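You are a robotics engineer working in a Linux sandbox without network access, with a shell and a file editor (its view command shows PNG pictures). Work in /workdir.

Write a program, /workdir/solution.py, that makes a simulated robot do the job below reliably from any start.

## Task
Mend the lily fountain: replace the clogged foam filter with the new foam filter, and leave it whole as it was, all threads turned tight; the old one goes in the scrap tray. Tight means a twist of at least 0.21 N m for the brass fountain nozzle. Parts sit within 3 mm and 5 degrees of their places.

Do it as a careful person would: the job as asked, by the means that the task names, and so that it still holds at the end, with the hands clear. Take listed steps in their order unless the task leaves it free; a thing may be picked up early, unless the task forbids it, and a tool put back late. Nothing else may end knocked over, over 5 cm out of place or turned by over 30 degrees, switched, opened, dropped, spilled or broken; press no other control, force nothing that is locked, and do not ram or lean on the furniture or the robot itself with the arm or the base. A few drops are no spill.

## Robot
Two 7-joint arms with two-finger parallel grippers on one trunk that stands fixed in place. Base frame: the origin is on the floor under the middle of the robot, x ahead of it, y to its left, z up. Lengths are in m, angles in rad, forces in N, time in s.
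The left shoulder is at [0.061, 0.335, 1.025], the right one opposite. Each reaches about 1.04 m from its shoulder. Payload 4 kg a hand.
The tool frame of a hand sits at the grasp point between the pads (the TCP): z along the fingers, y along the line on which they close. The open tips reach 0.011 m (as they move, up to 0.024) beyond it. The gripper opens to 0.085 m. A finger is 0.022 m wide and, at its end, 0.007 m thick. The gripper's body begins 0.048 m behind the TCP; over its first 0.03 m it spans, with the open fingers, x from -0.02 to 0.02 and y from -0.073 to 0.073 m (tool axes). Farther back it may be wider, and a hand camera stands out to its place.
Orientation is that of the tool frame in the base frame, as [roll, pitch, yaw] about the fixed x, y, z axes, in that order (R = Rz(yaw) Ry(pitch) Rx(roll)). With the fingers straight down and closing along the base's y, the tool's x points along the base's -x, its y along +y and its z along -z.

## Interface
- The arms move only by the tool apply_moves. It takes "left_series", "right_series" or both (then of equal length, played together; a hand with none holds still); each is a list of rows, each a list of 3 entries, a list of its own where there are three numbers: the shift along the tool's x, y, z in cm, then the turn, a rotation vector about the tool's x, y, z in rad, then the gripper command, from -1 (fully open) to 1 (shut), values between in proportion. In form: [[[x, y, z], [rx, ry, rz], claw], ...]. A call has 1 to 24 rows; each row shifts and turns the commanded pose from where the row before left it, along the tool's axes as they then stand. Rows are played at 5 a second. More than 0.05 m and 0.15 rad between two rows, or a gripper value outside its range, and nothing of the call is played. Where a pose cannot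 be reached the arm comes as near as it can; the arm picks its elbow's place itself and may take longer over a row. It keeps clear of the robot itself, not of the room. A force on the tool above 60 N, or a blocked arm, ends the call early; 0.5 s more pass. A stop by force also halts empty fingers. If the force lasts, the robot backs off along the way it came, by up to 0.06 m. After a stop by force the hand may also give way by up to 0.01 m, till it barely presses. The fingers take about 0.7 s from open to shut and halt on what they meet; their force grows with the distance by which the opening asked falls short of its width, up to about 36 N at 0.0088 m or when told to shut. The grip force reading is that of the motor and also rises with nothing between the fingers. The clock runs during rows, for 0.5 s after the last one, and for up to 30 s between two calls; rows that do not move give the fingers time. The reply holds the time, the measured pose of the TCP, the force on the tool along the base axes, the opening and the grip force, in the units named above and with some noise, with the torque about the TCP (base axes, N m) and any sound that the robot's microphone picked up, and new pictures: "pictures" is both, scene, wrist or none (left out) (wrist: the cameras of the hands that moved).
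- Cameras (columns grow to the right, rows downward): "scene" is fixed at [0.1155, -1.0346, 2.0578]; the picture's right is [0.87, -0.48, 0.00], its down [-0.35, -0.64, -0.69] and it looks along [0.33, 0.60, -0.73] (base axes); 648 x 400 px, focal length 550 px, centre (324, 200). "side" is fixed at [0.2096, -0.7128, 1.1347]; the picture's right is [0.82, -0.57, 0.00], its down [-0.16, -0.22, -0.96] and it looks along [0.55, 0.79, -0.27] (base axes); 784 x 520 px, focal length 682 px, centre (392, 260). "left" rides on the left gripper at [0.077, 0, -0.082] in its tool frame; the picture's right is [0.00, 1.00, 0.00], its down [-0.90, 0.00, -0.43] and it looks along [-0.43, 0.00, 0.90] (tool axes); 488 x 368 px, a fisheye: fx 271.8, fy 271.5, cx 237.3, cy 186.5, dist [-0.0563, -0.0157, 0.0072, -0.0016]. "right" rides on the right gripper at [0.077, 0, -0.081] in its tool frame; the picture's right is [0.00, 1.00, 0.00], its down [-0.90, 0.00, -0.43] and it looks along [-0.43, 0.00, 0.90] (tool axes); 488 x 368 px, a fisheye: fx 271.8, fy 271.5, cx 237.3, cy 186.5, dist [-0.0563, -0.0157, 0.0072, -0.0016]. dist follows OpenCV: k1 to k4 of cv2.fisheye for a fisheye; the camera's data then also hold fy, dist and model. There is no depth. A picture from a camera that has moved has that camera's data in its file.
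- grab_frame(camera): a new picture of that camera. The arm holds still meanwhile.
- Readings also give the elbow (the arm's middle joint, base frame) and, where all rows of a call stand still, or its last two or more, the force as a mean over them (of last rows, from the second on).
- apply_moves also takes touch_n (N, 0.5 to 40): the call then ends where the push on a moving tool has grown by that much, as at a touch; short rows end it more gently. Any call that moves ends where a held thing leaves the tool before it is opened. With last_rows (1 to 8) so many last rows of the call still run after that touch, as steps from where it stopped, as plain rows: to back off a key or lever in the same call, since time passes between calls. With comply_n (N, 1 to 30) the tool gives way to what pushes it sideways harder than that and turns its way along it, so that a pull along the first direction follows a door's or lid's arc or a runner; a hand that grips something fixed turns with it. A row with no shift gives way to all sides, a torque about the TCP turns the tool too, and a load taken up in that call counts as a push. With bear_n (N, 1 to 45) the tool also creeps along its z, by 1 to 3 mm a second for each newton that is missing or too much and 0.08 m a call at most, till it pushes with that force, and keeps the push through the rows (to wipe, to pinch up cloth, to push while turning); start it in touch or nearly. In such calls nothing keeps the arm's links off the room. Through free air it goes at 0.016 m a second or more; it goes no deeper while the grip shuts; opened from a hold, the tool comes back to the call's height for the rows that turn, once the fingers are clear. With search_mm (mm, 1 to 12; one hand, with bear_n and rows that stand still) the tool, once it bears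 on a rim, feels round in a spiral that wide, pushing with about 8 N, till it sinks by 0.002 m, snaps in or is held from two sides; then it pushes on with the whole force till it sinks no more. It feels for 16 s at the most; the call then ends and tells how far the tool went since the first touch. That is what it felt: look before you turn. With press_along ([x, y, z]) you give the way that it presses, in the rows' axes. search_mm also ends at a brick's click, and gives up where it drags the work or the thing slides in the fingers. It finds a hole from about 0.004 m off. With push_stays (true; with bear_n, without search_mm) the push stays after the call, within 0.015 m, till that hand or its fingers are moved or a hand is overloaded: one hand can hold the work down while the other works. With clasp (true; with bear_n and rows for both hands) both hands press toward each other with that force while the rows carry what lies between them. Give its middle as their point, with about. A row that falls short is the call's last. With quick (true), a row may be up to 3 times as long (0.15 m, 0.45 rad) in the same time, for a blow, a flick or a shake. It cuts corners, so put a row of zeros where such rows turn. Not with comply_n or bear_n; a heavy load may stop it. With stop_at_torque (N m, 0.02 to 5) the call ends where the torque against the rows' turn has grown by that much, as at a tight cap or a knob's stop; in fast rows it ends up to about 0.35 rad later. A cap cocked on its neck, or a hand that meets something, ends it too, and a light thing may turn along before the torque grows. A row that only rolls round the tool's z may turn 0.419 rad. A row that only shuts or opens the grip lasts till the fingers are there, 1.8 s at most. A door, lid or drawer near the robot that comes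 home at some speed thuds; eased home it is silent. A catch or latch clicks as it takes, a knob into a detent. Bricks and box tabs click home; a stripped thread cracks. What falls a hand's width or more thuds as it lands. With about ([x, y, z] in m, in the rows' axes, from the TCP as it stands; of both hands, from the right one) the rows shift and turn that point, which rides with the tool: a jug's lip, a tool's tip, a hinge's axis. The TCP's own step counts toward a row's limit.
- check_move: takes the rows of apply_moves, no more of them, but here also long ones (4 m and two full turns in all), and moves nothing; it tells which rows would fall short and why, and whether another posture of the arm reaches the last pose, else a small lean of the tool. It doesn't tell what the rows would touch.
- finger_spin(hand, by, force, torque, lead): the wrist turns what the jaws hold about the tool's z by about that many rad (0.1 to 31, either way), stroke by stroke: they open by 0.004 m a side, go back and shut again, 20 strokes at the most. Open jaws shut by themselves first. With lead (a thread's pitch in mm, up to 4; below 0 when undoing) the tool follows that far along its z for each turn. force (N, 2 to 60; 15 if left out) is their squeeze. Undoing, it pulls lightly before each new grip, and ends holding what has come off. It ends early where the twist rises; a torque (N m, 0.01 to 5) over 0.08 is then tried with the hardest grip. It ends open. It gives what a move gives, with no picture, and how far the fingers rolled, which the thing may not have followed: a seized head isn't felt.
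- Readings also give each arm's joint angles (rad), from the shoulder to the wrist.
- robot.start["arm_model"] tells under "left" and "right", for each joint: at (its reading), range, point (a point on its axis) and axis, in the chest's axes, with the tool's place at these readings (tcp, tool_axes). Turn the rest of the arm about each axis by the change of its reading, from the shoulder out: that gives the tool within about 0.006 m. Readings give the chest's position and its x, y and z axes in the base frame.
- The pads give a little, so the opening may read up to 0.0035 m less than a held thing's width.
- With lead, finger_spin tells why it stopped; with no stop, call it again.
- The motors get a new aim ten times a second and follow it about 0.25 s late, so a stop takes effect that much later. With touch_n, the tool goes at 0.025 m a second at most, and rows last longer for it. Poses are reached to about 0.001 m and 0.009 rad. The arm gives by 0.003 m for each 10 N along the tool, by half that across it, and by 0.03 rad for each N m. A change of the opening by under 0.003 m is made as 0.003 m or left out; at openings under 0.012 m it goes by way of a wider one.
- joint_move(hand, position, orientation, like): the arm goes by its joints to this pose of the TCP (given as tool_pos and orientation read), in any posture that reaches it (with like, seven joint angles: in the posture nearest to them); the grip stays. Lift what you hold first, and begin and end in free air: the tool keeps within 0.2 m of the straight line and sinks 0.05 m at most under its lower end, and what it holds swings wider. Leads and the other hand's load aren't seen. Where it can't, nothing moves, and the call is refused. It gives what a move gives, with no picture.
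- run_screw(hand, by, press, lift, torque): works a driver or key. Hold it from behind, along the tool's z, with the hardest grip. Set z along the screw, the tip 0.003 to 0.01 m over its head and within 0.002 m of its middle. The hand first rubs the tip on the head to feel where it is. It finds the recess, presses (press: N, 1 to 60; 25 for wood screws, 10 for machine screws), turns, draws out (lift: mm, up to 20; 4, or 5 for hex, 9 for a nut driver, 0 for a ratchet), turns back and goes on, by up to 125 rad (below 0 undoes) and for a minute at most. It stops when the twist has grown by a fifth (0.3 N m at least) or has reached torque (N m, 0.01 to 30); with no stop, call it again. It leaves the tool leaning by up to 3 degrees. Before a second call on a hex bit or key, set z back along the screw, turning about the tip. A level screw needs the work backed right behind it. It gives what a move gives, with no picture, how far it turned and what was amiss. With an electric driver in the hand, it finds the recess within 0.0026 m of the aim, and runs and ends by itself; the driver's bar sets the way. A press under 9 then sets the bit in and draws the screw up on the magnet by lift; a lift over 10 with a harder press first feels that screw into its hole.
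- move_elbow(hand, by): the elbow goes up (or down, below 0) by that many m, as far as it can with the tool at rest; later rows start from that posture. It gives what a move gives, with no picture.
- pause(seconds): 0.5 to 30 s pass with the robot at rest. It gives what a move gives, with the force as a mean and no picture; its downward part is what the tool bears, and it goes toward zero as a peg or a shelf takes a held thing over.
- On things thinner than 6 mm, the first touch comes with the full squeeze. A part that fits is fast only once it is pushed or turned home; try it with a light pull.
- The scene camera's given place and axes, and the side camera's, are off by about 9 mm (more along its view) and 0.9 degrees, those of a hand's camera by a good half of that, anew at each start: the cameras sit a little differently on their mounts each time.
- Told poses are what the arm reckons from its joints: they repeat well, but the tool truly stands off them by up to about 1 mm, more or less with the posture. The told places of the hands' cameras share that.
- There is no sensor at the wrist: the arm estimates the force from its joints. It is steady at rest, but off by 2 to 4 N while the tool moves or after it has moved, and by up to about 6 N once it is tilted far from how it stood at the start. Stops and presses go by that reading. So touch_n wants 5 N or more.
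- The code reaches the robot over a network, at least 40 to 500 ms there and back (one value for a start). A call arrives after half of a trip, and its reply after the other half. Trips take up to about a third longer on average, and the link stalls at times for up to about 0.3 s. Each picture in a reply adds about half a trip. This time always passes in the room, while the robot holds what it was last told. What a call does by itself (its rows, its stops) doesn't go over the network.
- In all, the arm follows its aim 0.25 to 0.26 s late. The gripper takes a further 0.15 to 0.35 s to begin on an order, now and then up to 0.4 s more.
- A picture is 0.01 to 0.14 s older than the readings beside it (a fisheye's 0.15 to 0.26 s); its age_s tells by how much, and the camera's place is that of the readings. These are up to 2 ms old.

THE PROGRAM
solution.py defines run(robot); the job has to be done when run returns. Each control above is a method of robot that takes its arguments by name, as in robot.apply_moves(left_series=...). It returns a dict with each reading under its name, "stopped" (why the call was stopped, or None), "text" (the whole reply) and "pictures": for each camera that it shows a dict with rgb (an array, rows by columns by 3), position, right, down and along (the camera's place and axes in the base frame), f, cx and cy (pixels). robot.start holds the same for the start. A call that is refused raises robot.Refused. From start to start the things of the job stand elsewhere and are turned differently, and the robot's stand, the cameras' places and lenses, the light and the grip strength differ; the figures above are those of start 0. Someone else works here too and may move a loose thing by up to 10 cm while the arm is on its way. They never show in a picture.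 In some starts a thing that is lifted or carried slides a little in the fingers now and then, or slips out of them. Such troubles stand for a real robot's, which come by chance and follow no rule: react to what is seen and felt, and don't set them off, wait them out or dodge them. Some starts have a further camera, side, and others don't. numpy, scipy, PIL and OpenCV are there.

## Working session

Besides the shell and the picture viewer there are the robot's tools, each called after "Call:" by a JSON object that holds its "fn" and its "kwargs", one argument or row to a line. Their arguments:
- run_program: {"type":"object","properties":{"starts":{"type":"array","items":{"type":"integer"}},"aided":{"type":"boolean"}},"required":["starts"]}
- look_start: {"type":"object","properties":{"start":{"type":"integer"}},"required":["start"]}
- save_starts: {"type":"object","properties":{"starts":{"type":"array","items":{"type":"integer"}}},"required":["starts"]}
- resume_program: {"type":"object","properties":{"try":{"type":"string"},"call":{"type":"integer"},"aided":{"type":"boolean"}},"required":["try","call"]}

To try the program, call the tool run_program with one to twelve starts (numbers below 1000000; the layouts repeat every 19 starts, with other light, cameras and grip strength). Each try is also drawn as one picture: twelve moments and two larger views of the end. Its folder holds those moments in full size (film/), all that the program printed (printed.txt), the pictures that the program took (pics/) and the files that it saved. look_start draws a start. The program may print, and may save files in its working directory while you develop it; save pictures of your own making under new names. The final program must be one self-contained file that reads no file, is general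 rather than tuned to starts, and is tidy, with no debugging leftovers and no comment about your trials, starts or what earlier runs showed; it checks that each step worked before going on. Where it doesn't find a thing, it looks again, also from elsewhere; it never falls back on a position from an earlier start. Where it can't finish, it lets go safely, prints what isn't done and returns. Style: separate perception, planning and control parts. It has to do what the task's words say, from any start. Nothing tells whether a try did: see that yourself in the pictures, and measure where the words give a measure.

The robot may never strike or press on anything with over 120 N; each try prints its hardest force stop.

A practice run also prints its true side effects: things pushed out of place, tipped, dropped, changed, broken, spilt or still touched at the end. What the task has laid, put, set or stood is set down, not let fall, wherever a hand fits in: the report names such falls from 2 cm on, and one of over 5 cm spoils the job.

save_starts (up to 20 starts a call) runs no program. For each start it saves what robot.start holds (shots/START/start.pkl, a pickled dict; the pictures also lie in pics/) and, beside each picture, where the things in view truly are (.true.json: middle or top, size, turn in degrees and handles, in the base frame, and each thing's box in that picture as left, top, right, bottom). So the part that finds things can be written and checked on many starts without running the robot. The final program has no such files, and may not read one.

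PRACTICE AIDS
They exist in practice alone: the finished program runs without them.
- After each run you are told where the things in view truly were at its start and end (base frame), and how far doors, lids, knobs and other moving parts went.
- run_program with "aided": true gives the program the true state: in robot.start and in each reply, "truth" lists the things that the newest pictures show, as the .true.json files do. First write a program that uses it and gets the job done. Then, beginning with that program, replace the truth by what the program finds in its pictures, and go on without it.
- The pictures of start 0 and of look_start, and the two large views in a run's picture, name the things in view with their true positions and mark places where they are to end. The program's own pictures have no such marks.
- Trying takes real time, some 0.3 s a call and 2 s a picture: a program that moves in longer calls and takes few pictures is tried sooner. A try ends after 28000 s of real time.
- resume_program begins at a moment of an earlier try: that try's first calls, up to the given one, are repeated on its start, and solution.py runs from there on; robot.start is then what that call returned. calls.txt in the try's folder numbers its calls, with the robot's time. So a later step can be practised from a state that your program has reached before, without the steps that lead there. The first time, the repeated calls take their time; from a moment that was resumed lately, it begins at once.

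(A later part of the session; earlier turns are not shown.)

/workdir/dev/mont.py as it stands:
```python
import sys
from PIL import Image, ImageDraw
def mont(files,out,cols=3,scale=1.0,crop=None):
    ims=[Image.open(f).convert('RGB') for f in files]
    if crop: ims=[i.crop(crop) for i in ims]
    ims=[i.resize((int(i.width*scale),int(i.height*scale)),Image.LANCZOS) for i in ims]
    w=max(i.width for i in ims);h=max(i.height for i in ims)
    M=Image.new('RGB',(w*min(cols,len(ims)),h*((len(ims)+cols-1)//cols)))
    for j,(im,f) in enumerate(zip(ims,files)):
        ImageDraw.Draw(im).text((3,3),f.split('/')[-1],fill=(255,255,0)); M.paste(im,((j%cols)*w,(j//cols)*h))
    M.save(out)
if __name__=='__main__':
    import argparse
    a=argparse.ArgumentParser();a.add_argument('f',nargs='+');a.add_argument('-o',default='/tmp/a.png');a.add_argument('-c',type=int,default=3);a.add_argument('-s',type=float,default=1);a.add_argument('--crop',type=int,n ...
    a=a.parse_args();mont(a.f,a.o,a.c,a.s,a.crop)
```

View /tmp/a.png

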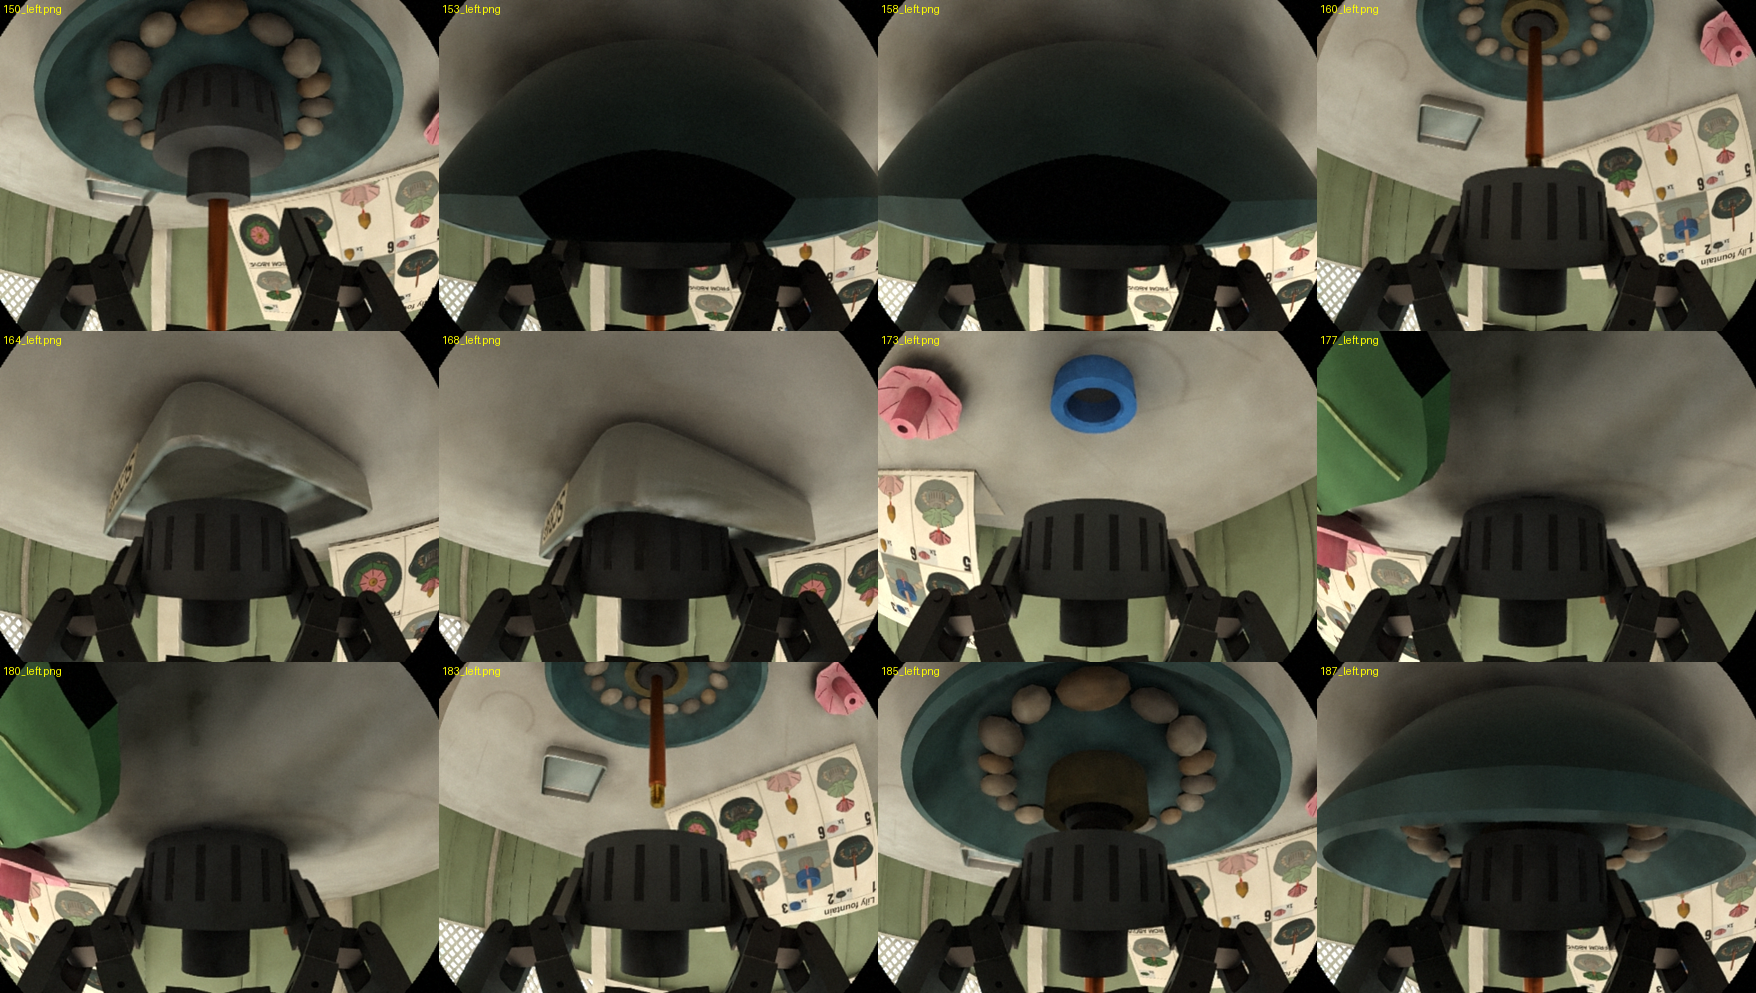

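```bash
cd /workdir; ls runs/006_start0/film runs/005_start0/film; sed -n '100,125p' runs/006_start0/calls.txt | tr '\n' ';'; echo; sed -n '100,125p' runs/005_start0/calls.txt | tr '\n' ';'; python3 dev/mont.py runs/006_start0/pics/134_side.png runs/006_start0/pics/154_side.png runs/006_start0/film/00* runs/006_start0/film/01* -c 2 -s 1
```

```text
runs/005_start0/film:
00_109s.png
01_154s.png
02_163s.png
03_172s.png
04_183s.png
05_193s.png
06_193s.png
07_204s.png
08_216s.png
09_233s.png
10_247s.png
11_253s.png

runs/006_start0/film:
00_165s.png
01_174s.png
02_183s.png
03_204s.png
04_216s.png
05_233s.png
06_246s.png
07_260s.png
08_276s.png
09_309s.png
10_326s.png
11_326s.png
100 234.4 s grab_frame;101 237.3 s apply_moves;102 237.5 s grab_frame;103 237.8 s grab_frame;104 241.3 s apply_moves;105 243.1 s apply_moves;106 243.3 s grab_frame;107 244.7 s apply_moves;108 246.2 s apply_moves;109 246.3 s grab_frame;110 246.5 s grab_frame;111 248.2 s apply_moves;112 252.8 s apply_moves;113 252.9 s grab_frame;114 253.1 s grab_frame;115 254.4 s apply_moves;116 257.9 s apply_moves;117 259.0 s pause;118 260.1 s pause;119 261.3 s pause;120 262.1 s apply_moves;121 262.9 s apply_moves;122 263.8 s apply_moves;123 264.6 s apply_moves;124 265.4 s apply_moves;125 266.3 s apply_moves;
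100 235.2 s grab_frame;101 238.1 s apply_moves;102 238.2 s grab_frame;103 238.5 s grab_frame;104 242.0 s apply_moves;105 243.9 s apply_moves;106 244.0 s grab_frame;107 245.4 s apply_moves;108 246.8 s apply_moves;109 247.0 s grab_frame;110 247.2 s grab_frame;111 248.9 s apply_moves;112 252.5 s apply_moves;113 252.7 s grab_frame;114 252.8 s grab_frame;
```

View /tmp/a.png

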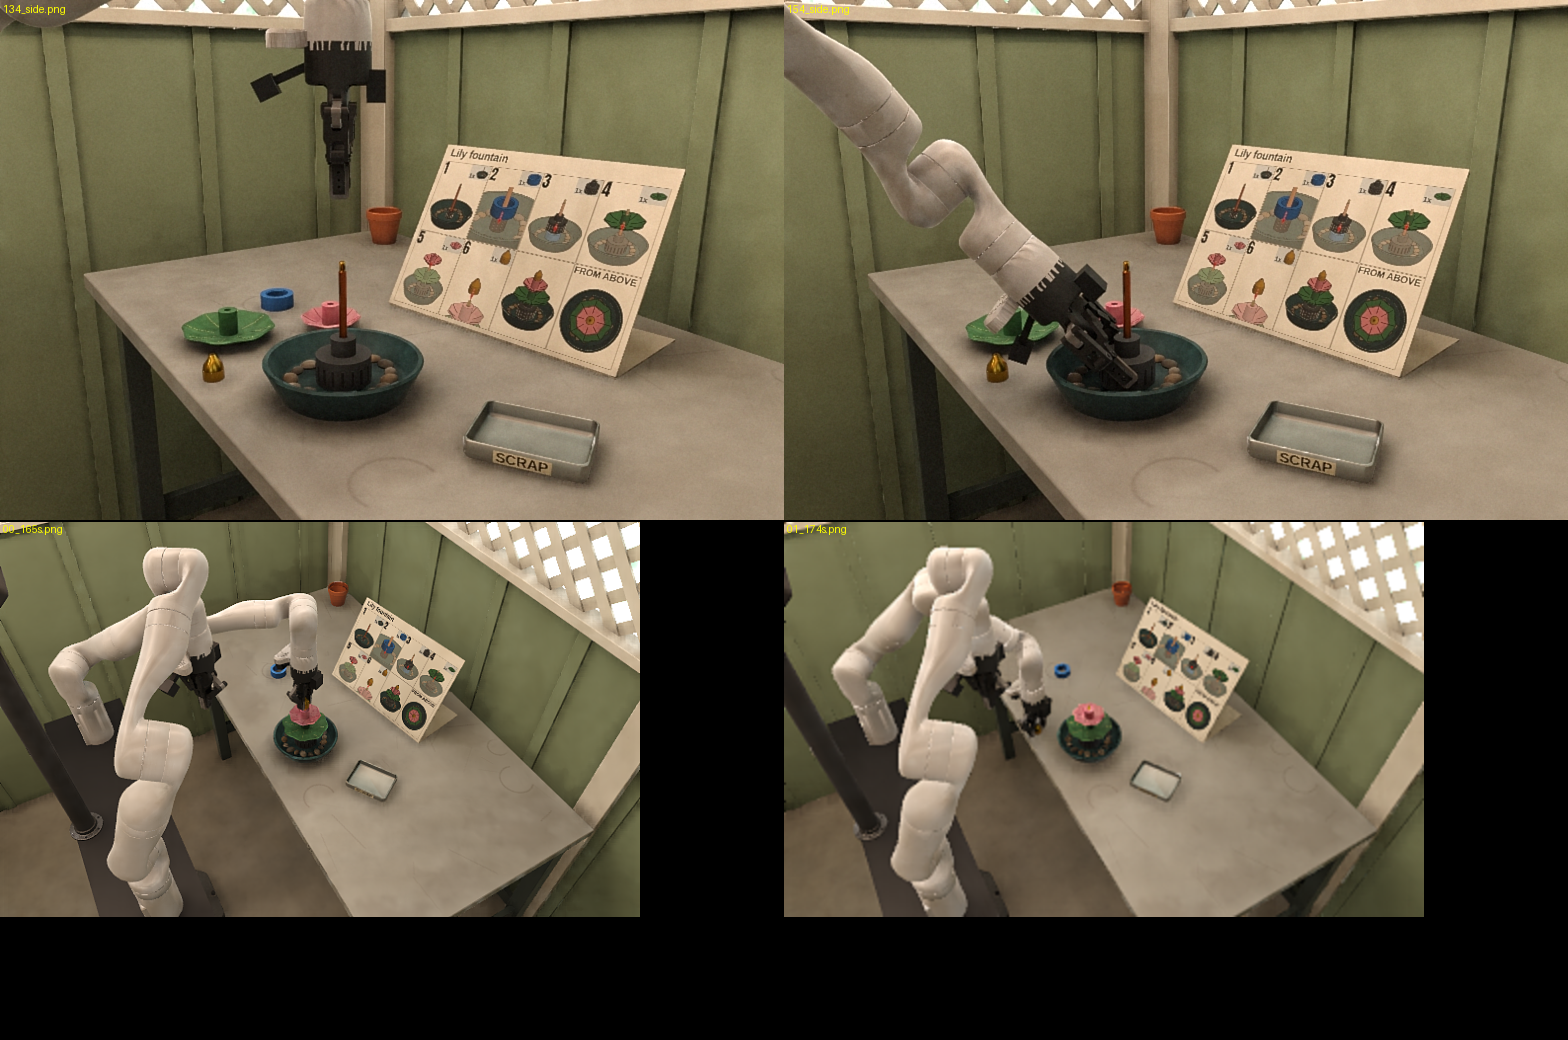

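```bash
cd /workdir; python3 dev/mont.py runs/006_start0/film/0[4-7]* runs/005_start0/film/0[89]* runs/005_start0/film/1[01]* -c 4 -s 2 --crop 200 90 420 290; diff <(sed -n '40,114p' runs/006_start0/calls.txt) <(sed -n '40,114p' runs/005_start0/calls.txt) -y | awk 'NR%3==0' | tr -s '\t ' ' ' | tr '\n' ';'
```

```text
42 166.0 s apply_moves 42 166.0 s apply_moves;45 168.3 s apply_moves 45 168.3 s apply_moves;48 173.5 s apply_moves 48 173.5 s apply_moves;51 177.9 s apply_moves 51 177.9 s apply_moves;54 180.1 s grab_frame 54 180.1 s grab_frame;57 183.5 s grab_frame 57 183.5 s grab_frame;60 186.7 s grab_frame 60 186.7 s grab_frame;63 190.6 s apply_moves 63 190.6 s apply_moves;66 193.3 s apply_moves 66 193.3 s apply_moves;69 197.2 s apply_moves 69 197.2 s apply_moves;72 198.7 s grab_frame 72 198.7 s grab_frame;75 203.7 s apply_moves 75 203.7 s apply_moves;78 208.6 s grab_frame 78 208.6 s grab_frame;81 210.8 s grab_frame 81 210.8 s grab_frame;84 213.4 s grab_frame 84 213.4 s grab_frame;87 217.5 s grab_frame | 87 218.0 s grab_frame;90 220.6 s grab_frame | 90 221.3 s grab_frame;93 223.8 s apply_moves | 93 224.5 s apply_moves;96 232.5 s apply_moves | 96 233.2 s apply_moves;99 234.3 s apply_moves | 99 235.0 s apply_moves;102 237.5 s grab_frame | 102 238.2 s grab_frame;105 243.1 s apply_moves | 105 243.9 s apply_moves;108 246.2 s apply_moves | 108 246.8 s apply_moves;111 248.2 s apply_moves | 111 248.9 s apply_moves;114 253.1 s grab_frame | 114 252.8 s grab_frame;
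```

View /tmp/a.png

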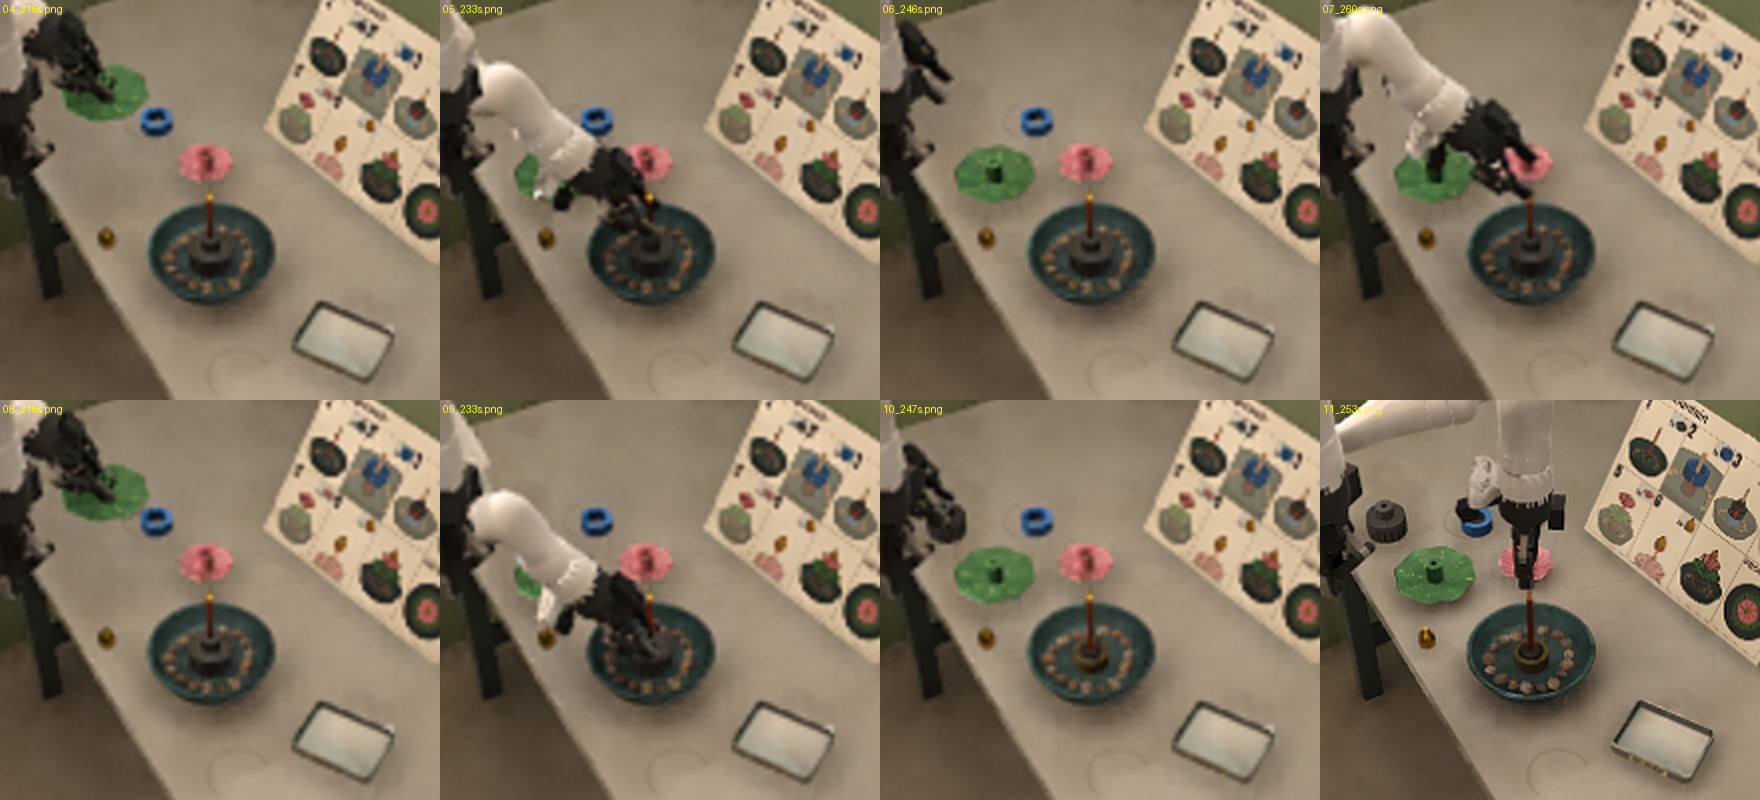

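```bash
cd /workdir; cat > dev/cam.py <<'EOF'
import pickle,numpy as np,cv2,glob,json
from scipy.spatial.transform import Rotation as Rot
from scipy.optimize import least_squares
from scipy.ndimage import map_coordinates
class Cam:
    def __init__(s,p,corr=np.zeros(6)):
        s.p=p; s.rgb=p['rgb']; A=np.array([p['right'],p['down'],p['along']]).T
        U,_,V=np.linalg.svd(A); s.A0=U@V; s.o0=np.array(p['position']); s.set(corr)
    def set(s,corr):
        s.o=s.o0+s.A0@corr[:3]; s.A=s.A0@Rot.from_rotvec(corr[3:]).as_matrix(); return s
    def proj(s,P):
        p=s.p; W=(np.asarray(P)-s.o)@s.A; x,y,z=W[...,0],W[...,1],W[...,2]
        if 'dist' in p:
            r=np.hypot(x,y)+1e-12;t=np.arctan2(r,z);k=p['dist'];d=t*(1+k[0]*t**2+k[1]*t**4+k[2]*t**6+k[3]*t**8)
            return np.stack([p['cx']+p['f']*d*x/r,p['cy']+p['fy']*d*y/r],-1)
        return np.stack([p['cx']+p['f']*x/z,p['cy']+p['f']*y/z],-1)
def load(f):
    d=pickle.load(open(f,'rb')); return d
def circle(c,r,z,n=120):
    a=np.linspace(0,2*np.pi,n,endpoint=False); return np.c_[c[0]+r*np.cos(a),c[1]+r*np.sin(a),np.full(n,z)]
EOF
cat > dev/cal0.py <<'EOF'
import sys; sys.path.insert(0,'dev')
from cam import *
fs=['runs/002_start0/snap_%s_left.pkl'%n for n in ['above','above2','above3','above4','tilt','leaf','atn','atn3']]+['runs/005_start0/snap_%d_left.pkl'%n for n in [1,4,6,12,14,18,22,24,28,32] if glob.glob('runs/005_start0/snap_%d_left.pkl'%n)]
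print(len(fs), sorted(glob.glob('runs/005_start0/snap*left.pkl')))
cams=[Cam(load(f)['pic']) for f in fs]
x=np.r_[np.zeros(6),0.623,-0.029,0.101,0.79]
for it,span in enumerate([14,10,5,3,3]):
    obs=[]
    for c in cams:
        c.set(x[:6]); P=circle(x[6:8],x[8],x[9],180); uv=c.proj(P); t=np.roll(uv,-1,0)-np.roll(uv,1,0); n=np.c_[t[:,1],-t[:,0]]; n/=np.linalg.norm(n,axis=1)[:,None]
        ctr=c.proj([*x[6:8],x[9]]); n*=np.sign(((uv-ctr)*n).sum(1))[:,None]
        s=np.arange(-span-3,span+3.01,0.25); S=uv[:,None]+s[None,:,None]*n[:,None]
        im=cv2.GaussianBlur(c.rgb.astype('f4'),(0,0),0.7)
        V=np.stack([map_coordinates(im[...,k],[S[...,1],S[...,0]],order=1,cval=np.nan) for k in range(3)],-1)
        g=np.gradient(V[...,0],axis=1); g[:,:12]=0; g[:,-12:]=0; g=np.nan_to_num(g); k=g.argmax(1); i=np.arange(len(k))
        inn=V[i,np.clip(k-10,0,len(s)-1)]; out=V[i,np.clip(k+10,0,len(s)-1)]
        d=P[:,:2]-x[6:8]; d/=np.linalg.norm(d,axis=1)[:,None]; lean=((c.o[:2]-P[:,:2])*d).sum(1)/(c.o[2]-x[9])
        ok=(inn[:,1]>inn[:,0]+8)&(inn[:,2]>inn[:,0]+5)&(out.min(1)>90)&(np.ptp(out,axis=1)<45)&(lean<0)
        obs.append((np.where(ok)[0],S[i,k][ok],n[ok]))
    def res(x):
        P=circle(x[6:8],x[8],x[9],180)
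        return np.concatenate([((c.set(x[:6]).proj(P[i])-e)*n).sum(1) for c,(i,e,n) in zip(cams,obs)]+[x[:3]/0.02,x[3:6]/0.03])
    r=least_squares(res,x,loss='soft_l1',f_scale=0.5,x_scale=1e-3); x=r.x
    print(np.round(x*1000,2),len(r.fun),np.median(abs(r.fun)))
print(np.sqrt(np.diag(np.linalg.inv(r.jac.T@r.jac)))*1000*0.3)
k=0
for f,(i,e,n) in zip(fs,obs): print(f[-18:],len(i),np.round(np.mean(r.fun[k:k+len(i)]),2),np.round(np.std(r.fun[k:k+len(i)]),2)); k+=len(i)
np.save('dev/cal0.npy',x)
EOF
python3 dev/cal0.py
```

```text
16 ['runs/005_start0/snap_10_left.pkl', 'runs/005_start0/snap_12_left.pkl', 'runs/005_start0/snap_13_left.pkl', 'runs/005_start0/snap_15_left.pkl', 'runs/005_start0/snap_16_left.pkl', 'runs/005_start0/snap_18_left.pkl', 'runs/005_start0/snap_19_left.pkl', 'runs/005_start0/snap_1_left.pkl', 'runs/005_start0/snap_21_left.pkl', 'runs/005_start0/snap_22_left.pkl', 'runs/005_start0/snap_24_left.pkl', 'runs/005_start0/snap_25_left.pkl', 'runs/005_start0/snap_27_left.pkl', 'runs/005_start0/snap_28_left.pkl', 'runs/005_start0/snap_30_left.pkl', 'runs/005_start0/snap_31_left.pkl', 'runs/005_start0/snap_33_left.pkl', 'runs/005_start0/snap_4_left.pkl', 'runs/005_start0/snap_6_left.pkl', 'runs/005_start0/snap_7_left.pkl', 'runs/005_start0/snap_9_left.pkl']
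[-2.3300e+00  9.9000e-01 -4.0000e-01  4.0500e+00  4.9200e+00 -1.3550e+01
  6.2386e+02 -2.8990e+01  1.0015e+02  7.8565e+02] 1276 0.36239445811324145
[-2.0700e+00  7.2000e-01 -7.2000e-01  3.0100e+00  4.1800e+00 -1.4490e+01
  6.2389e+02 -2.9030e+01  1.0034e+02  7.8536e+02] 1289 0.3127896451686978
[-1.9500e+00  7.6000e-01 -7.2000e-01  3.1800e+00  4.2000e+00 -1.4570e+01
  6.2391e+02 -2.8890e+01  1.0035e+02  7.8537e+02] 1279 0.3246965136872921
[-1.9900e+00  6.7000e-01 -8.0000e-01  3.2100e+00  4.2300e+00 -1.4090e+01
  6.2393e+02 -2.8880e+01  1.0049e+02  7.8514e+02] 1280 0.3121599067394018
[-2.0700e+00  7.1000e-01 -8.1000e-01  3.3700e+00  4.5100e+00 -1.3970e+01
  6.2391e+02 -2.8870e+01  1.0048e+02  7.8515e+02] 1291 0.26921343124093833
[0.10803347 0.11515396 0.08413037 0.38194703 0.34011721 0.30362263
 0.02820123 0.03822739 0.05203166 0.1140977 ]
nap_above_left.pkl 131 0.07 0.4
ap_above2_left.pkl 115 0.28 0.37
ap_above3_left.pkl 114 0.01 0.24
ap_above4_left.pkl 109 0.2 0.86
snap_tilt_left.pkl 67 -0.15 0.55
snap_leaf_left.pkl 48 0.02 0.75
/snap_atn_left.pkl 94 -0.06 0.35
snap_atn3_left.pkl 39 0.02 0.3
t0/snap_1_left.pkl 113 0.07 0.48
t0/snap_4_left.pkl 101 0.25 0.33
t0/snap_6_left.pkl 42 0.21 0.3
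0/snap_12_left.pkl 14 1.87 0.57
0/snap_18_left.pkl 70 -0.77 0.8
0/snap_22_left.pkl 23 1.47 1.55
0/snap_24_left.pkl 108 -0.2 0.41
0/snap_28_left.pkl 97 -0.03 0.42
```

```bash
cd /workdir; cat > dev/rect.py <<'EOF'
import sys; sys.path.insert(0,'dev')
from cam import *
x=np.load('dev/cal0.npy'); c0=x[6:8]
def side(f,c,z0,z1,w,s=5000,zoff=0):
    cam=Cam(load(f)['pic'],x[:6]); d=np.array(c)-cam.o[:2]; d/=np.linalg.norm(d); e=np.array([d[1],-d[0],0])
    X,Z=np.meshgrid(np.arange(-w,w,1/s),np.arange(z1,z0,-1/s)); P=np.array([*c,0])+X[...,None]*e+Z[...,None]*np.array([0,0,1])
    uv=cam.proj(P).astype('f4'); im=cv2.remap(cam.rgb,uv[...,0],uv[...,1],cv2.INTER_CUBIC); im=(255*(im/255.)**0.7).astype('u1'); o=im.copy()
    for a in np.arange(-0.1,0.1,0.01):
        k=int(round((a+w)*s)); cv2.line(im,(k,0),(k,3000),(0,255,255),1); cv2.putText(o,'%d'%round(a*1000),(k+2,12),0,0.4,(255,0,0),1); cv2.putText(im,'%d'%round(a*1000),(k+2,12),0,0.4,(255,0,0),1)
    for a in np.arange(0.7,1,0.01):
        k=int(round((z1-a)*s)); cv2.line(im,(0,k),(3000,k),(0,255,255),1); cv2.putText(o,'%d'%round(a*1000),(2,k-2),0,0.4,(255,0,0),1); cv2.putText(im,'%d'%round(a*1000),(2,k-2),0,0.4,(255,0,0),1)
    print(f,np.round(cam.o-[*c,0],3))
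    return cv2.addWeighted(im,0.35,o,0.65,0)
def top(f,c,z,w,s=4000):
    cam=Cam(load(f)['pic'],x[:6])
    X,Y=np.meshgrid(np.arange(-w,w,1/s),np.arange(w,-w,-1/s)); P=np.dstack([X+c[0],Y+c[1],X*0+z])
    uv=cam.proj(P).astype('f4'); im=cv2.remap(cam.rgb,uv[...,0],uv[...,1],cv2.INTER_CUBIC); o=im.copy()
    for r in np.arange(0.01,w,0.01): cv2.circle(im,(int(w*s),int(w*s)),int(r*s),(0,255,255),1)
    print(f,np.round(cam.o-[*c,0],3))
    return cv2.addWeighted(im,0.35,o,0.65,0)
def put(ims,W=1900):
    rows=[[]]
    for i in ims:
        if sum(j.shape[1] for j in rows[-1])+i.shape[1]>W: rows.append([])
        rows[-1].append(i)
    H=sum(max(j.shape[0] for j in r) for r in rows); M=np.zeros((H,W,3),'u1'); y=0
    for r in rows:
        x_=0
        for j in r: M[y:y+j.shape[0],x_:x_+j.shape[1]]=j; x_+=j.shape[1]
        y+=max(j.shape[0] for j in r)
    cv2.imwrite('/tmp/a.png',M[...,::-1])
if __name__=='__main__':
    R='runs/005_start0/snap_%d_left.pkl'
    put([side(R%7,c0,0.80,0.92,0.075),side(R%16,c0,0.79,0.89,0.075),side(R%24,c0,0.84,0.92,0.02),side(R%25,c0,0.74,0.83,0.06),side('runs/002_start0/snap_tilt_left.pkl',c0,0.86,0.95,0.05),top('runs/002_start0/snap_above_left.pkl',c0,0.88,0.06),top(R%15,c0,0.828,0.08)])
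EOF
python3 dev/rect.py
```

```text
runs/005_start0/snap_7_left.pkl [-0.1    0.062  0.908]
runs/005_start0/snap_16_left.pkl [-0.101  0.06   0.864]
runs/005_start0/snap_24_left.pkl [-0.1    0.061  0.96 ]
runs/005_start0/snap_25_left.pkl [-0.1    0.061  0.825]
runs/002_start0/snap_tilt_left.pkl [-0.127 -0.003  1.017]
runs/002_start0/snap_above_left.pkl [-0.078 -0.003  1.102]
runs/005_start0/snap_15_left.pkl [-0.1    0.061  0.961]
```

View /tmp/a.png

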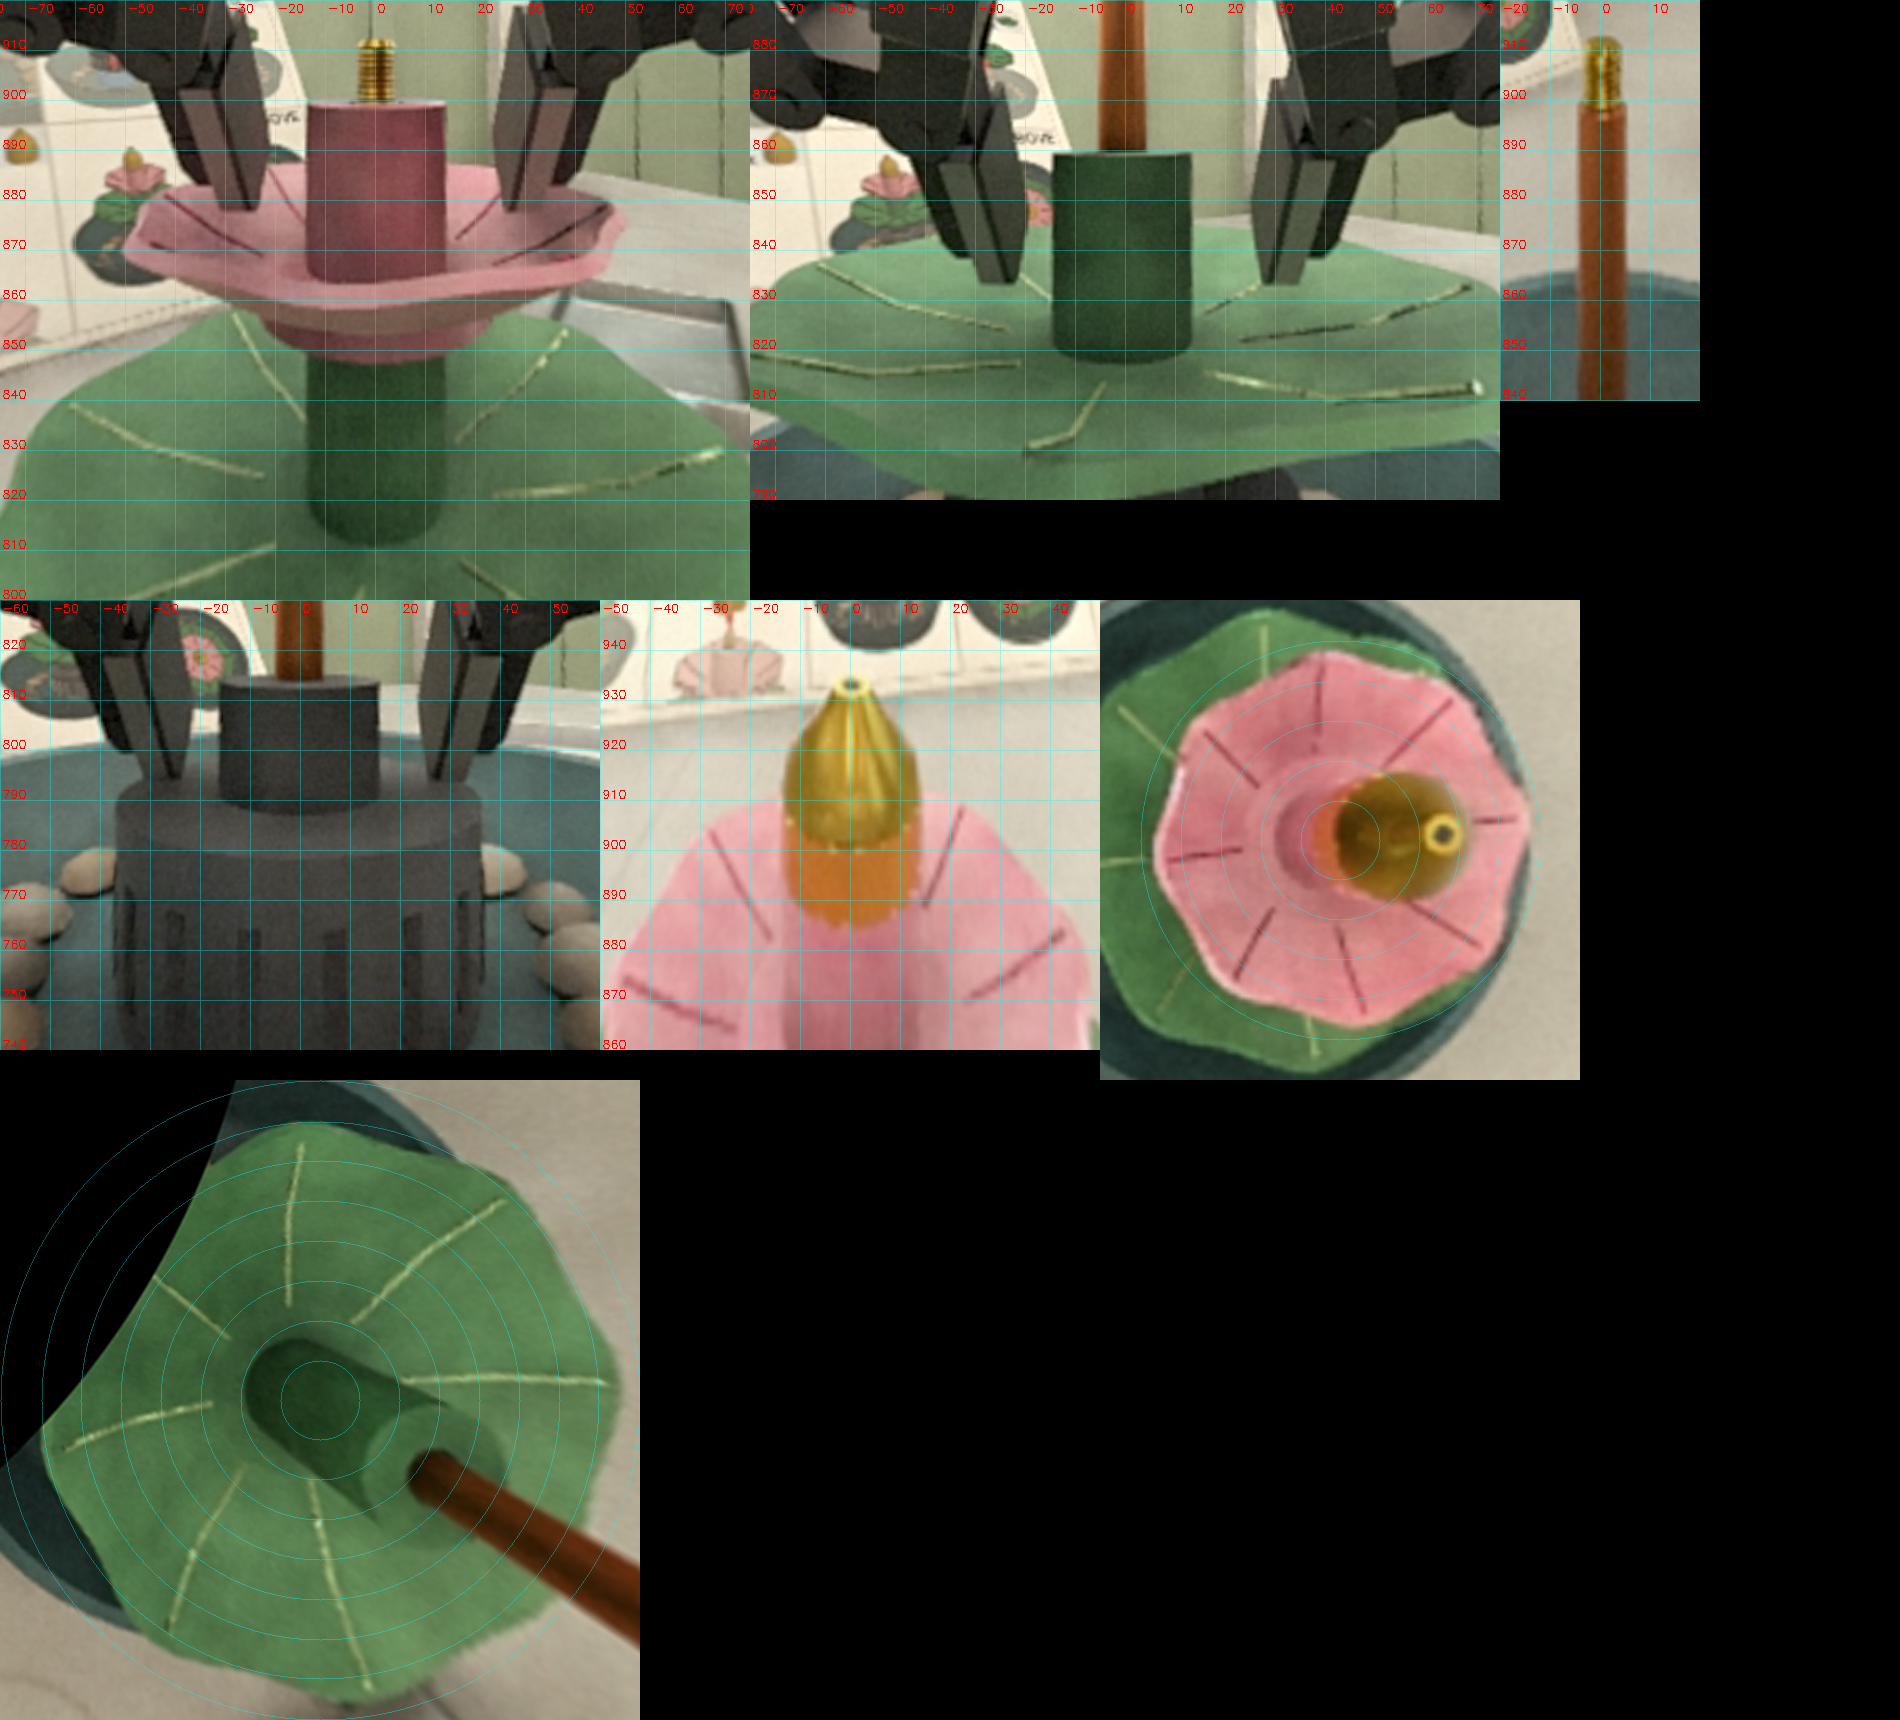

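```bash
cd /workdir; cat > dev/arm0.py <<'EOF'
import numpy as np, cv2, math, time, pickle, os
from scipy.spatial.transform import Rotation as Rot
UP=np.array([0,0,1.])
def rot(v): return Rot.from_rotvec(v).as_matrix()
def rotvec(R): return Rot.from_matrix(R).as_rotvec()
def hand_R(az,tilt=0.): return rot(az*UP)@rot([0,-tilt,0])@np.diag([-1.,1.,-1.])
class Arm:
    def __init__(s,robot,h,shared):
        s.r=robot; s.h=h; s.sh=shared; s.claw=-1.; s.resync()
    def g(s,k): return s.sh['last'][s.h+'_'+k]
    @property
    def p(s): return np.array(s.g('tool_pos'))
    @property
    def R(s): return Rot.from_euler('xyz',s.g('orientation')).as_matrix()
    def resync(s): s.ap,s.aR=s.p,s.R
    def take(s,rep):
        s.sh['last']=rep
        for t in rep.get('truth',[]) or []: s.sh['truth'][t['name']]=t
        return rep
    def rows(s,p0,R0,p1,R1,step,astep):
        rv=rotvec(R0.T@R1); n=max(1,int(math.ceil(max(np.linalg.norm(p1-p0)/step,np.linalg.norm(rv)/astep))))
        return [[((R0@rot(rv*i/n)).T@(p1-p0)/n*100).tolist(),(rv/n).tolist(),s.claw] for i in range(n)]
    def play(s,rows,**kw):
        for i in range(0,len(rows),24):
            rep=s.take(s.r.apply_moves(**{s.h+'_series':rows[i:i+24]},**kw))
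            if rep['stopped']: break
        return rep
    def go(s,p1,R1=None,step=0.035,astep=0.13,tag='go',**kw):
        p1=np.array(p1,float); R1=s.aR if R1 is None else R1; p0=s.ap
        rep=s.play(s.rows(p0,s.aR,p1,R1,step,astep),**kw)
        s.ap,s.aR=p1,R1
        err=s.p-p1
        if rep['stopped']:
            d=p1-p0; s.ap=p0+d*np.clip((s.p-p0)@d/max(d@d,1e-12),0,1)
        if np.linalg.norm(s.p-s.ap)>0.005 or np.linalg.norm(rotvec(s.R.T@s.aR))>0.04: s.resync()
        print(f"{rep['time_s']:.0f} {tag}",s.h[0],np.round(p1,4),'err',np.round(err*1000,1),'%.1f'%np.degrees(np.linalg.norm(rotvec(s.R.T@R1))),'F',s.g('contact_force'),'w',s.g('gripper_width'),s.g('grip_force'),'q',np.round(s.g('joint angles'),1),(rep['stopped'] or '')[:130])
        return rep
    def settle(s,tol=0.0006,n=4):
        for k in range(n):
            e=s.ap-s.p; e[2]=0
            if np.linalg.norm(e)<tol: break
            s.play([[(s.aR.T@e*100*0.8).tolist(),[0,0,0],s.claw]])
        print('  settle',k,np.round((s.p-s.ap)*1000,1))
    def grip(s,w):
        s.claw=float(np.clip(1-2*w/0.085,-1,1)); rep=s.play([[[0,0,0],[0,0,0],s.claw]])
        print(f"{rep['time_s']:.0f} grip",w,'w',s.g('gripper_width'),'f',s.g('grip_force'),'F',s.g('contact_force'),'T',s.g('torque'),rep['stopped'] or '')
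        return rep
    def roll(s,a,step=0.41,dz=0,**kw):
        n=int(math.ceil(abs(a)/step)); rep=s.play([[[0,0,dz*100/n],[0,0,a/n],s.claw]]*n,**kw)
        got=rotvec((s.aR@rot([0,0,a])).T@s.R)[2]
        s.aR=s.aR@rot([0,0,a+(got if rep['stopped'] else 0)]); s.ap=s.ap+s.aR[:,2]*dz
        print(f"{rep['time_s']:.0f} roll",round(a,2),'miss',round(got,2),s.p,'F',s.g('contact_force'),'T',s.g('torque'),'q7',s.g('joint angles')[6],(rep['stopped'] or '')[:200],[l for l in rep['text'].split('\n') if 'sound' in l or 'hear' in l])
        return rep
    def snap(s,cam=None,name=''):
        cam=cam or s.h; rep=s.r.grab_frame(camera=cam); s.sh['n']+=1
        for t in rep.get('truth',[]) or []: s.sh['truth'][t['name']]=t
        pickle.dump(dict(pic=rep['pictures'][cam],rep={k:v for k,v in s.sh['last'].items() if k not in('pictures','text')},truth=rep.get('truth')),open(f"snap_{s.sh['n']:03d}_{name}_{cam}.pkl",'wb'))
        return rep.get('truth',[])
    def tr(s,*names):
        for n,t in s.sh['truth'].items():
            if any(k in n for k in names) and 'centre' in t: print('   T',n,t['centre'],t['yaw'],t.get('tilt'),'in tool',np.round(s.R.T@(np.array(t['centre'])-s.p)*1000,0))
def setup(robot):
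    sh=dict(last=robot.start,truth={t['name']:t for t in robot.start.get('truth',[]) or []},n=0)
    return Arm(robot,'left',sh),Arm(robot,'right',sh),sh
def brief(r,h='left'):
    o='right' if h=='left' else 'left'
    print([l for l in r['text'].split('\n') if not l.startswith((o,'chest',h+'_elbow',h+'_joint'))], r['stopped'])
EOF
cat > dev/e6.py <<'EOF'
def run(robot):
    sh=dict(last=robot.pause(seconds=0.5),truth={},n=0); a=Arm(robot,'left',sh); a.claw=1-2*0.02/0.085
    c=np.array([0.6233,-0.029,0]); R=a.aR
    ex=R[:,0]*[1,1,0]; ey=R[:,1]*[1,1,0]
    for off in (0.002*ex,0.0035*ex,0.002*ey,0.0035*ey,0*ex):
        a.go(c+off+0.939*UP); a.settle()
        a.go(c+off+0.920*UP,step=0.003,touch_n=5,tag='down')
        a.snap(); a.tr('nozzle')
        if off.any(): a.go(c+off+0.939*UP)
    for k in range(7):
        r=a.roll(5.5,stop_at_torque=0.25,step=0.4)
        a.snap(); a.tr('nozzle','small','basin')
        if r['stopped']: break
        a.grip(0.036); a.roll(-5.5); a.go(a.ap-0.0009*UP); a.grip(0.015)
    a.grip(0.036); brief(sh['last']); a.roll(-0.5); a.grip(0.0)
    for k in range(10):
        a.roll(0.05,step=0.05)
        if abs(a.g('torque')[2])>0.7: break
    a.snap(); a.tr('nozzle','small','basin')
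    a.grip(0.036); a.grip(0.0)
    for k in range(10): a.roll(-0.04,step=0.05)
    a.snap(); a.tr('nozzle','small','basin')
    a.go(a.ap+0.01*UP,step=0.002,touch_n=15); a.snap('side'); a.tr('nozzle','basin'); a.go(a.ap-0.004*UP)
    a.grip(0.036)
    r=a.take(robot.finger_spin(hand='left',by=6,force=30,lead=1.0,torque=0.35)); brief(r)
    a.snap(); a.tr('nozzle','small','basin')
EOF
cat dev/arm0.py dev/e6.py > solution.py
```

```text
(no output)
```

Call:
{"fn": "resume_program", "kwargs": {
  "try": "004_start0",
  "call": 41,
  "aided": true
}}

```text
start 0: the program ran to its end; ended at 310 s after 77 calls; force stops 0; side effects: none; picture: runs/007_start0/film.png
truly, at the start (base frame, m): fountain basin middle [0.623, -0.029, 0.826], turned -83.0 degrees; new foam filter middle [0.694, 0.31, 0.752], turned -90.0 degrees; pump cover middle [0.623, -0.029, 0.785], turned -83.0 degrees; large lily dish middle [0.623, -0.029, 0.836], turned -83.0 degrees; small lily dish middle [0.623, -0.029, 0.879], turned -83.0 degrees; brass fountain nozzle middle [0.623, -0.029, 0.916], turned -83.0 degrees; scrap top [0.722, -0.259, 0.744], turned -58.0 degrees
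truly, at the end (base frame, m): fountain basin middle [0.623, -0.029, 0.826], turned -83.0 degrees; new foam filter middle [0.694, 0.31, 0.752], turned -90.0 degrees; pump cover middle [0.623, -0.029, 0.785], turned -83.0 degrees; large lily dish middle [0.623, -0.029, 0.836], turned -83.0 degrees; small lily dish middle [0.623, -0.029, 0.879], turned -83.0 degrees; brass fountain nozzle middle [0.623, -0.029, 0.916], turned -160.0 degrees; scrap top [0.722, -0.259, 0.744], turned -58.0 degrees; scrap tray middle [0.722, -0.259, 0.751], turned -58.0 degrees; lily fountain leaflet middle [0.99, 0.02, 0.873], turned -79.0 degrees
5.9 F [-1.7, -2.0, 0.0] T [0.1, -0.07, -0.09] 
259 roll -0.04 miss 0.01 [ 0.6227 -0.0277  0.924 ] F [-3.1, -1.4, -0.9] T [0.06, 0.17, -0.53] q7 0.305  []
260 roll -0.04 miss 0.01 [ 0.6228 -0.0278  0.924 ] F [-5.1, -0.7, -1.2] T [0.05, -0.12, -0.55] q7 0.267  []
261 roll -0.04 miss 0.0 [ 0.6227 -0.0278  0.924 ] F [-4.2, -1.8, 0.1] T [-0.04, 0.11, -0.37] q7 0.223  []
262 roll -0.04 miss -0.0 [ 0.6227 -0.0278  0.924 ] F [-6.0, 0.1, 0.1] T [-0.25, -0.04, -0.25] q7 0.183  []
262 roll -0.04 miss -0.0 [ 0.6227 -0.0279  0.9241] F [-5.3, -1.3, -0.2] T [0.18, -0.06, -0.25] q7 0.147  []
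263 roll -0.04 miss -0.0 [ 0.6226 -0.0279  0.9241] F [-5.2, -0.8, 0.0] T [0.02, -0.07, -0.12] q7 0.105  []
264 roll -0.04 miss -0.0 [ 0.6226 -0.0279  0.9241] F [-4.7, -0.3, -0.5] T [-0.12, 0.11, -0.16] q7 0.066  []
265 roll -0.04 miss -0.01 [ 0.6226 -0.028   0.9241] F [-3.6, -1.8, 0.7] T [-0.13, 0.32, -0.12] q7 0.028  []
266 roll -0.04 miss -0.01 [ 0.6226 -0.028   0.9241] F [-6.3, -0.1, -0.6] T [-0.44, 0.03, -0.05] q7 -0.012  []
267 roll -0.04 miss -0.01 [ 0.6226 -0.0281  0.9241] F [-5.6, 0.1, 0.3] T [-0.52, 0.15, -0.14] q7 -0.051  []
   T fountain basin [0.623, -0.029, 0.826] -83.0 0 in tool [ 2.  1. 98.]
   T small lily dish [0.623, -0.029, 0.879] -83.0 0 in tool [ 1.  1. 45.]
   T brass fountain nozzle [0.623, -0.029, 0.916] -136.0 0 in tool [1. 1. 8.]
269 go l [ 0.6233 -0.029   0.9343] err [ -0.7   0.9 -10.2] 0.7 F [-1.7, -2.6, -12.1] w 0.0275 35.7 q [ 0.6  1.   0.2  0.6 -0.2  1.6 -0.1] 
   T fountain basin [0.623, -0.029, 0.826] -83.0 0 in tool [ 3.  1. 98.]
   T brass fountain nozzle [0.623, -0.029, 0.916] -136.0 0 in tool [1. 1. 8.]
270 go l [ 0.6226 -0.0281  0.9201] err [0. 0. 4.] 0.1 F [-2.1, -1.9, -7.2] w 0.0275 35.7 q [ 0.6  1.   0.2  0.6 -0.2  1.6 -0.1] 
271 grip 0.036 w 0.0363 f 0.2 F [-1.0, -0.3, -0.6] T [-0.21, 0.04, -0.04] 
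['time_s: 310.2', 'left_tool_pos: [0.6237, -0.0282, 0.924]', 'left_orientation: [-3.14, 0.016, -0.974]', 'left_contact_force: [-0.6, -2.0, 0.2]', 'left_mean force: [-0.88, -2.08, 0.06]', 'left_torque: [0.34, -0.21, 0.05]', 'left_gripper_width: 0.0416', 'left_grip_force: 0.0', 'fingers rolled: 3.176', 'strokes: 5', 'stopped: the twist at the wrist rose to the torque asked for'] the twist at the wrist rose to the torque asked for
   T fountain basin [0.623, -0.029, 0.826] -83.0 0 in tool [ 2.  1. 98.]
   T small lily dish [0.623, -0.029, 0.879] -83.0 0 in tool [ 1.  1. 45.]
   T brass fountain nozzle [0.623, -0.029, 0.916] -160.0 0 in tool [0. 1. 8.]
```

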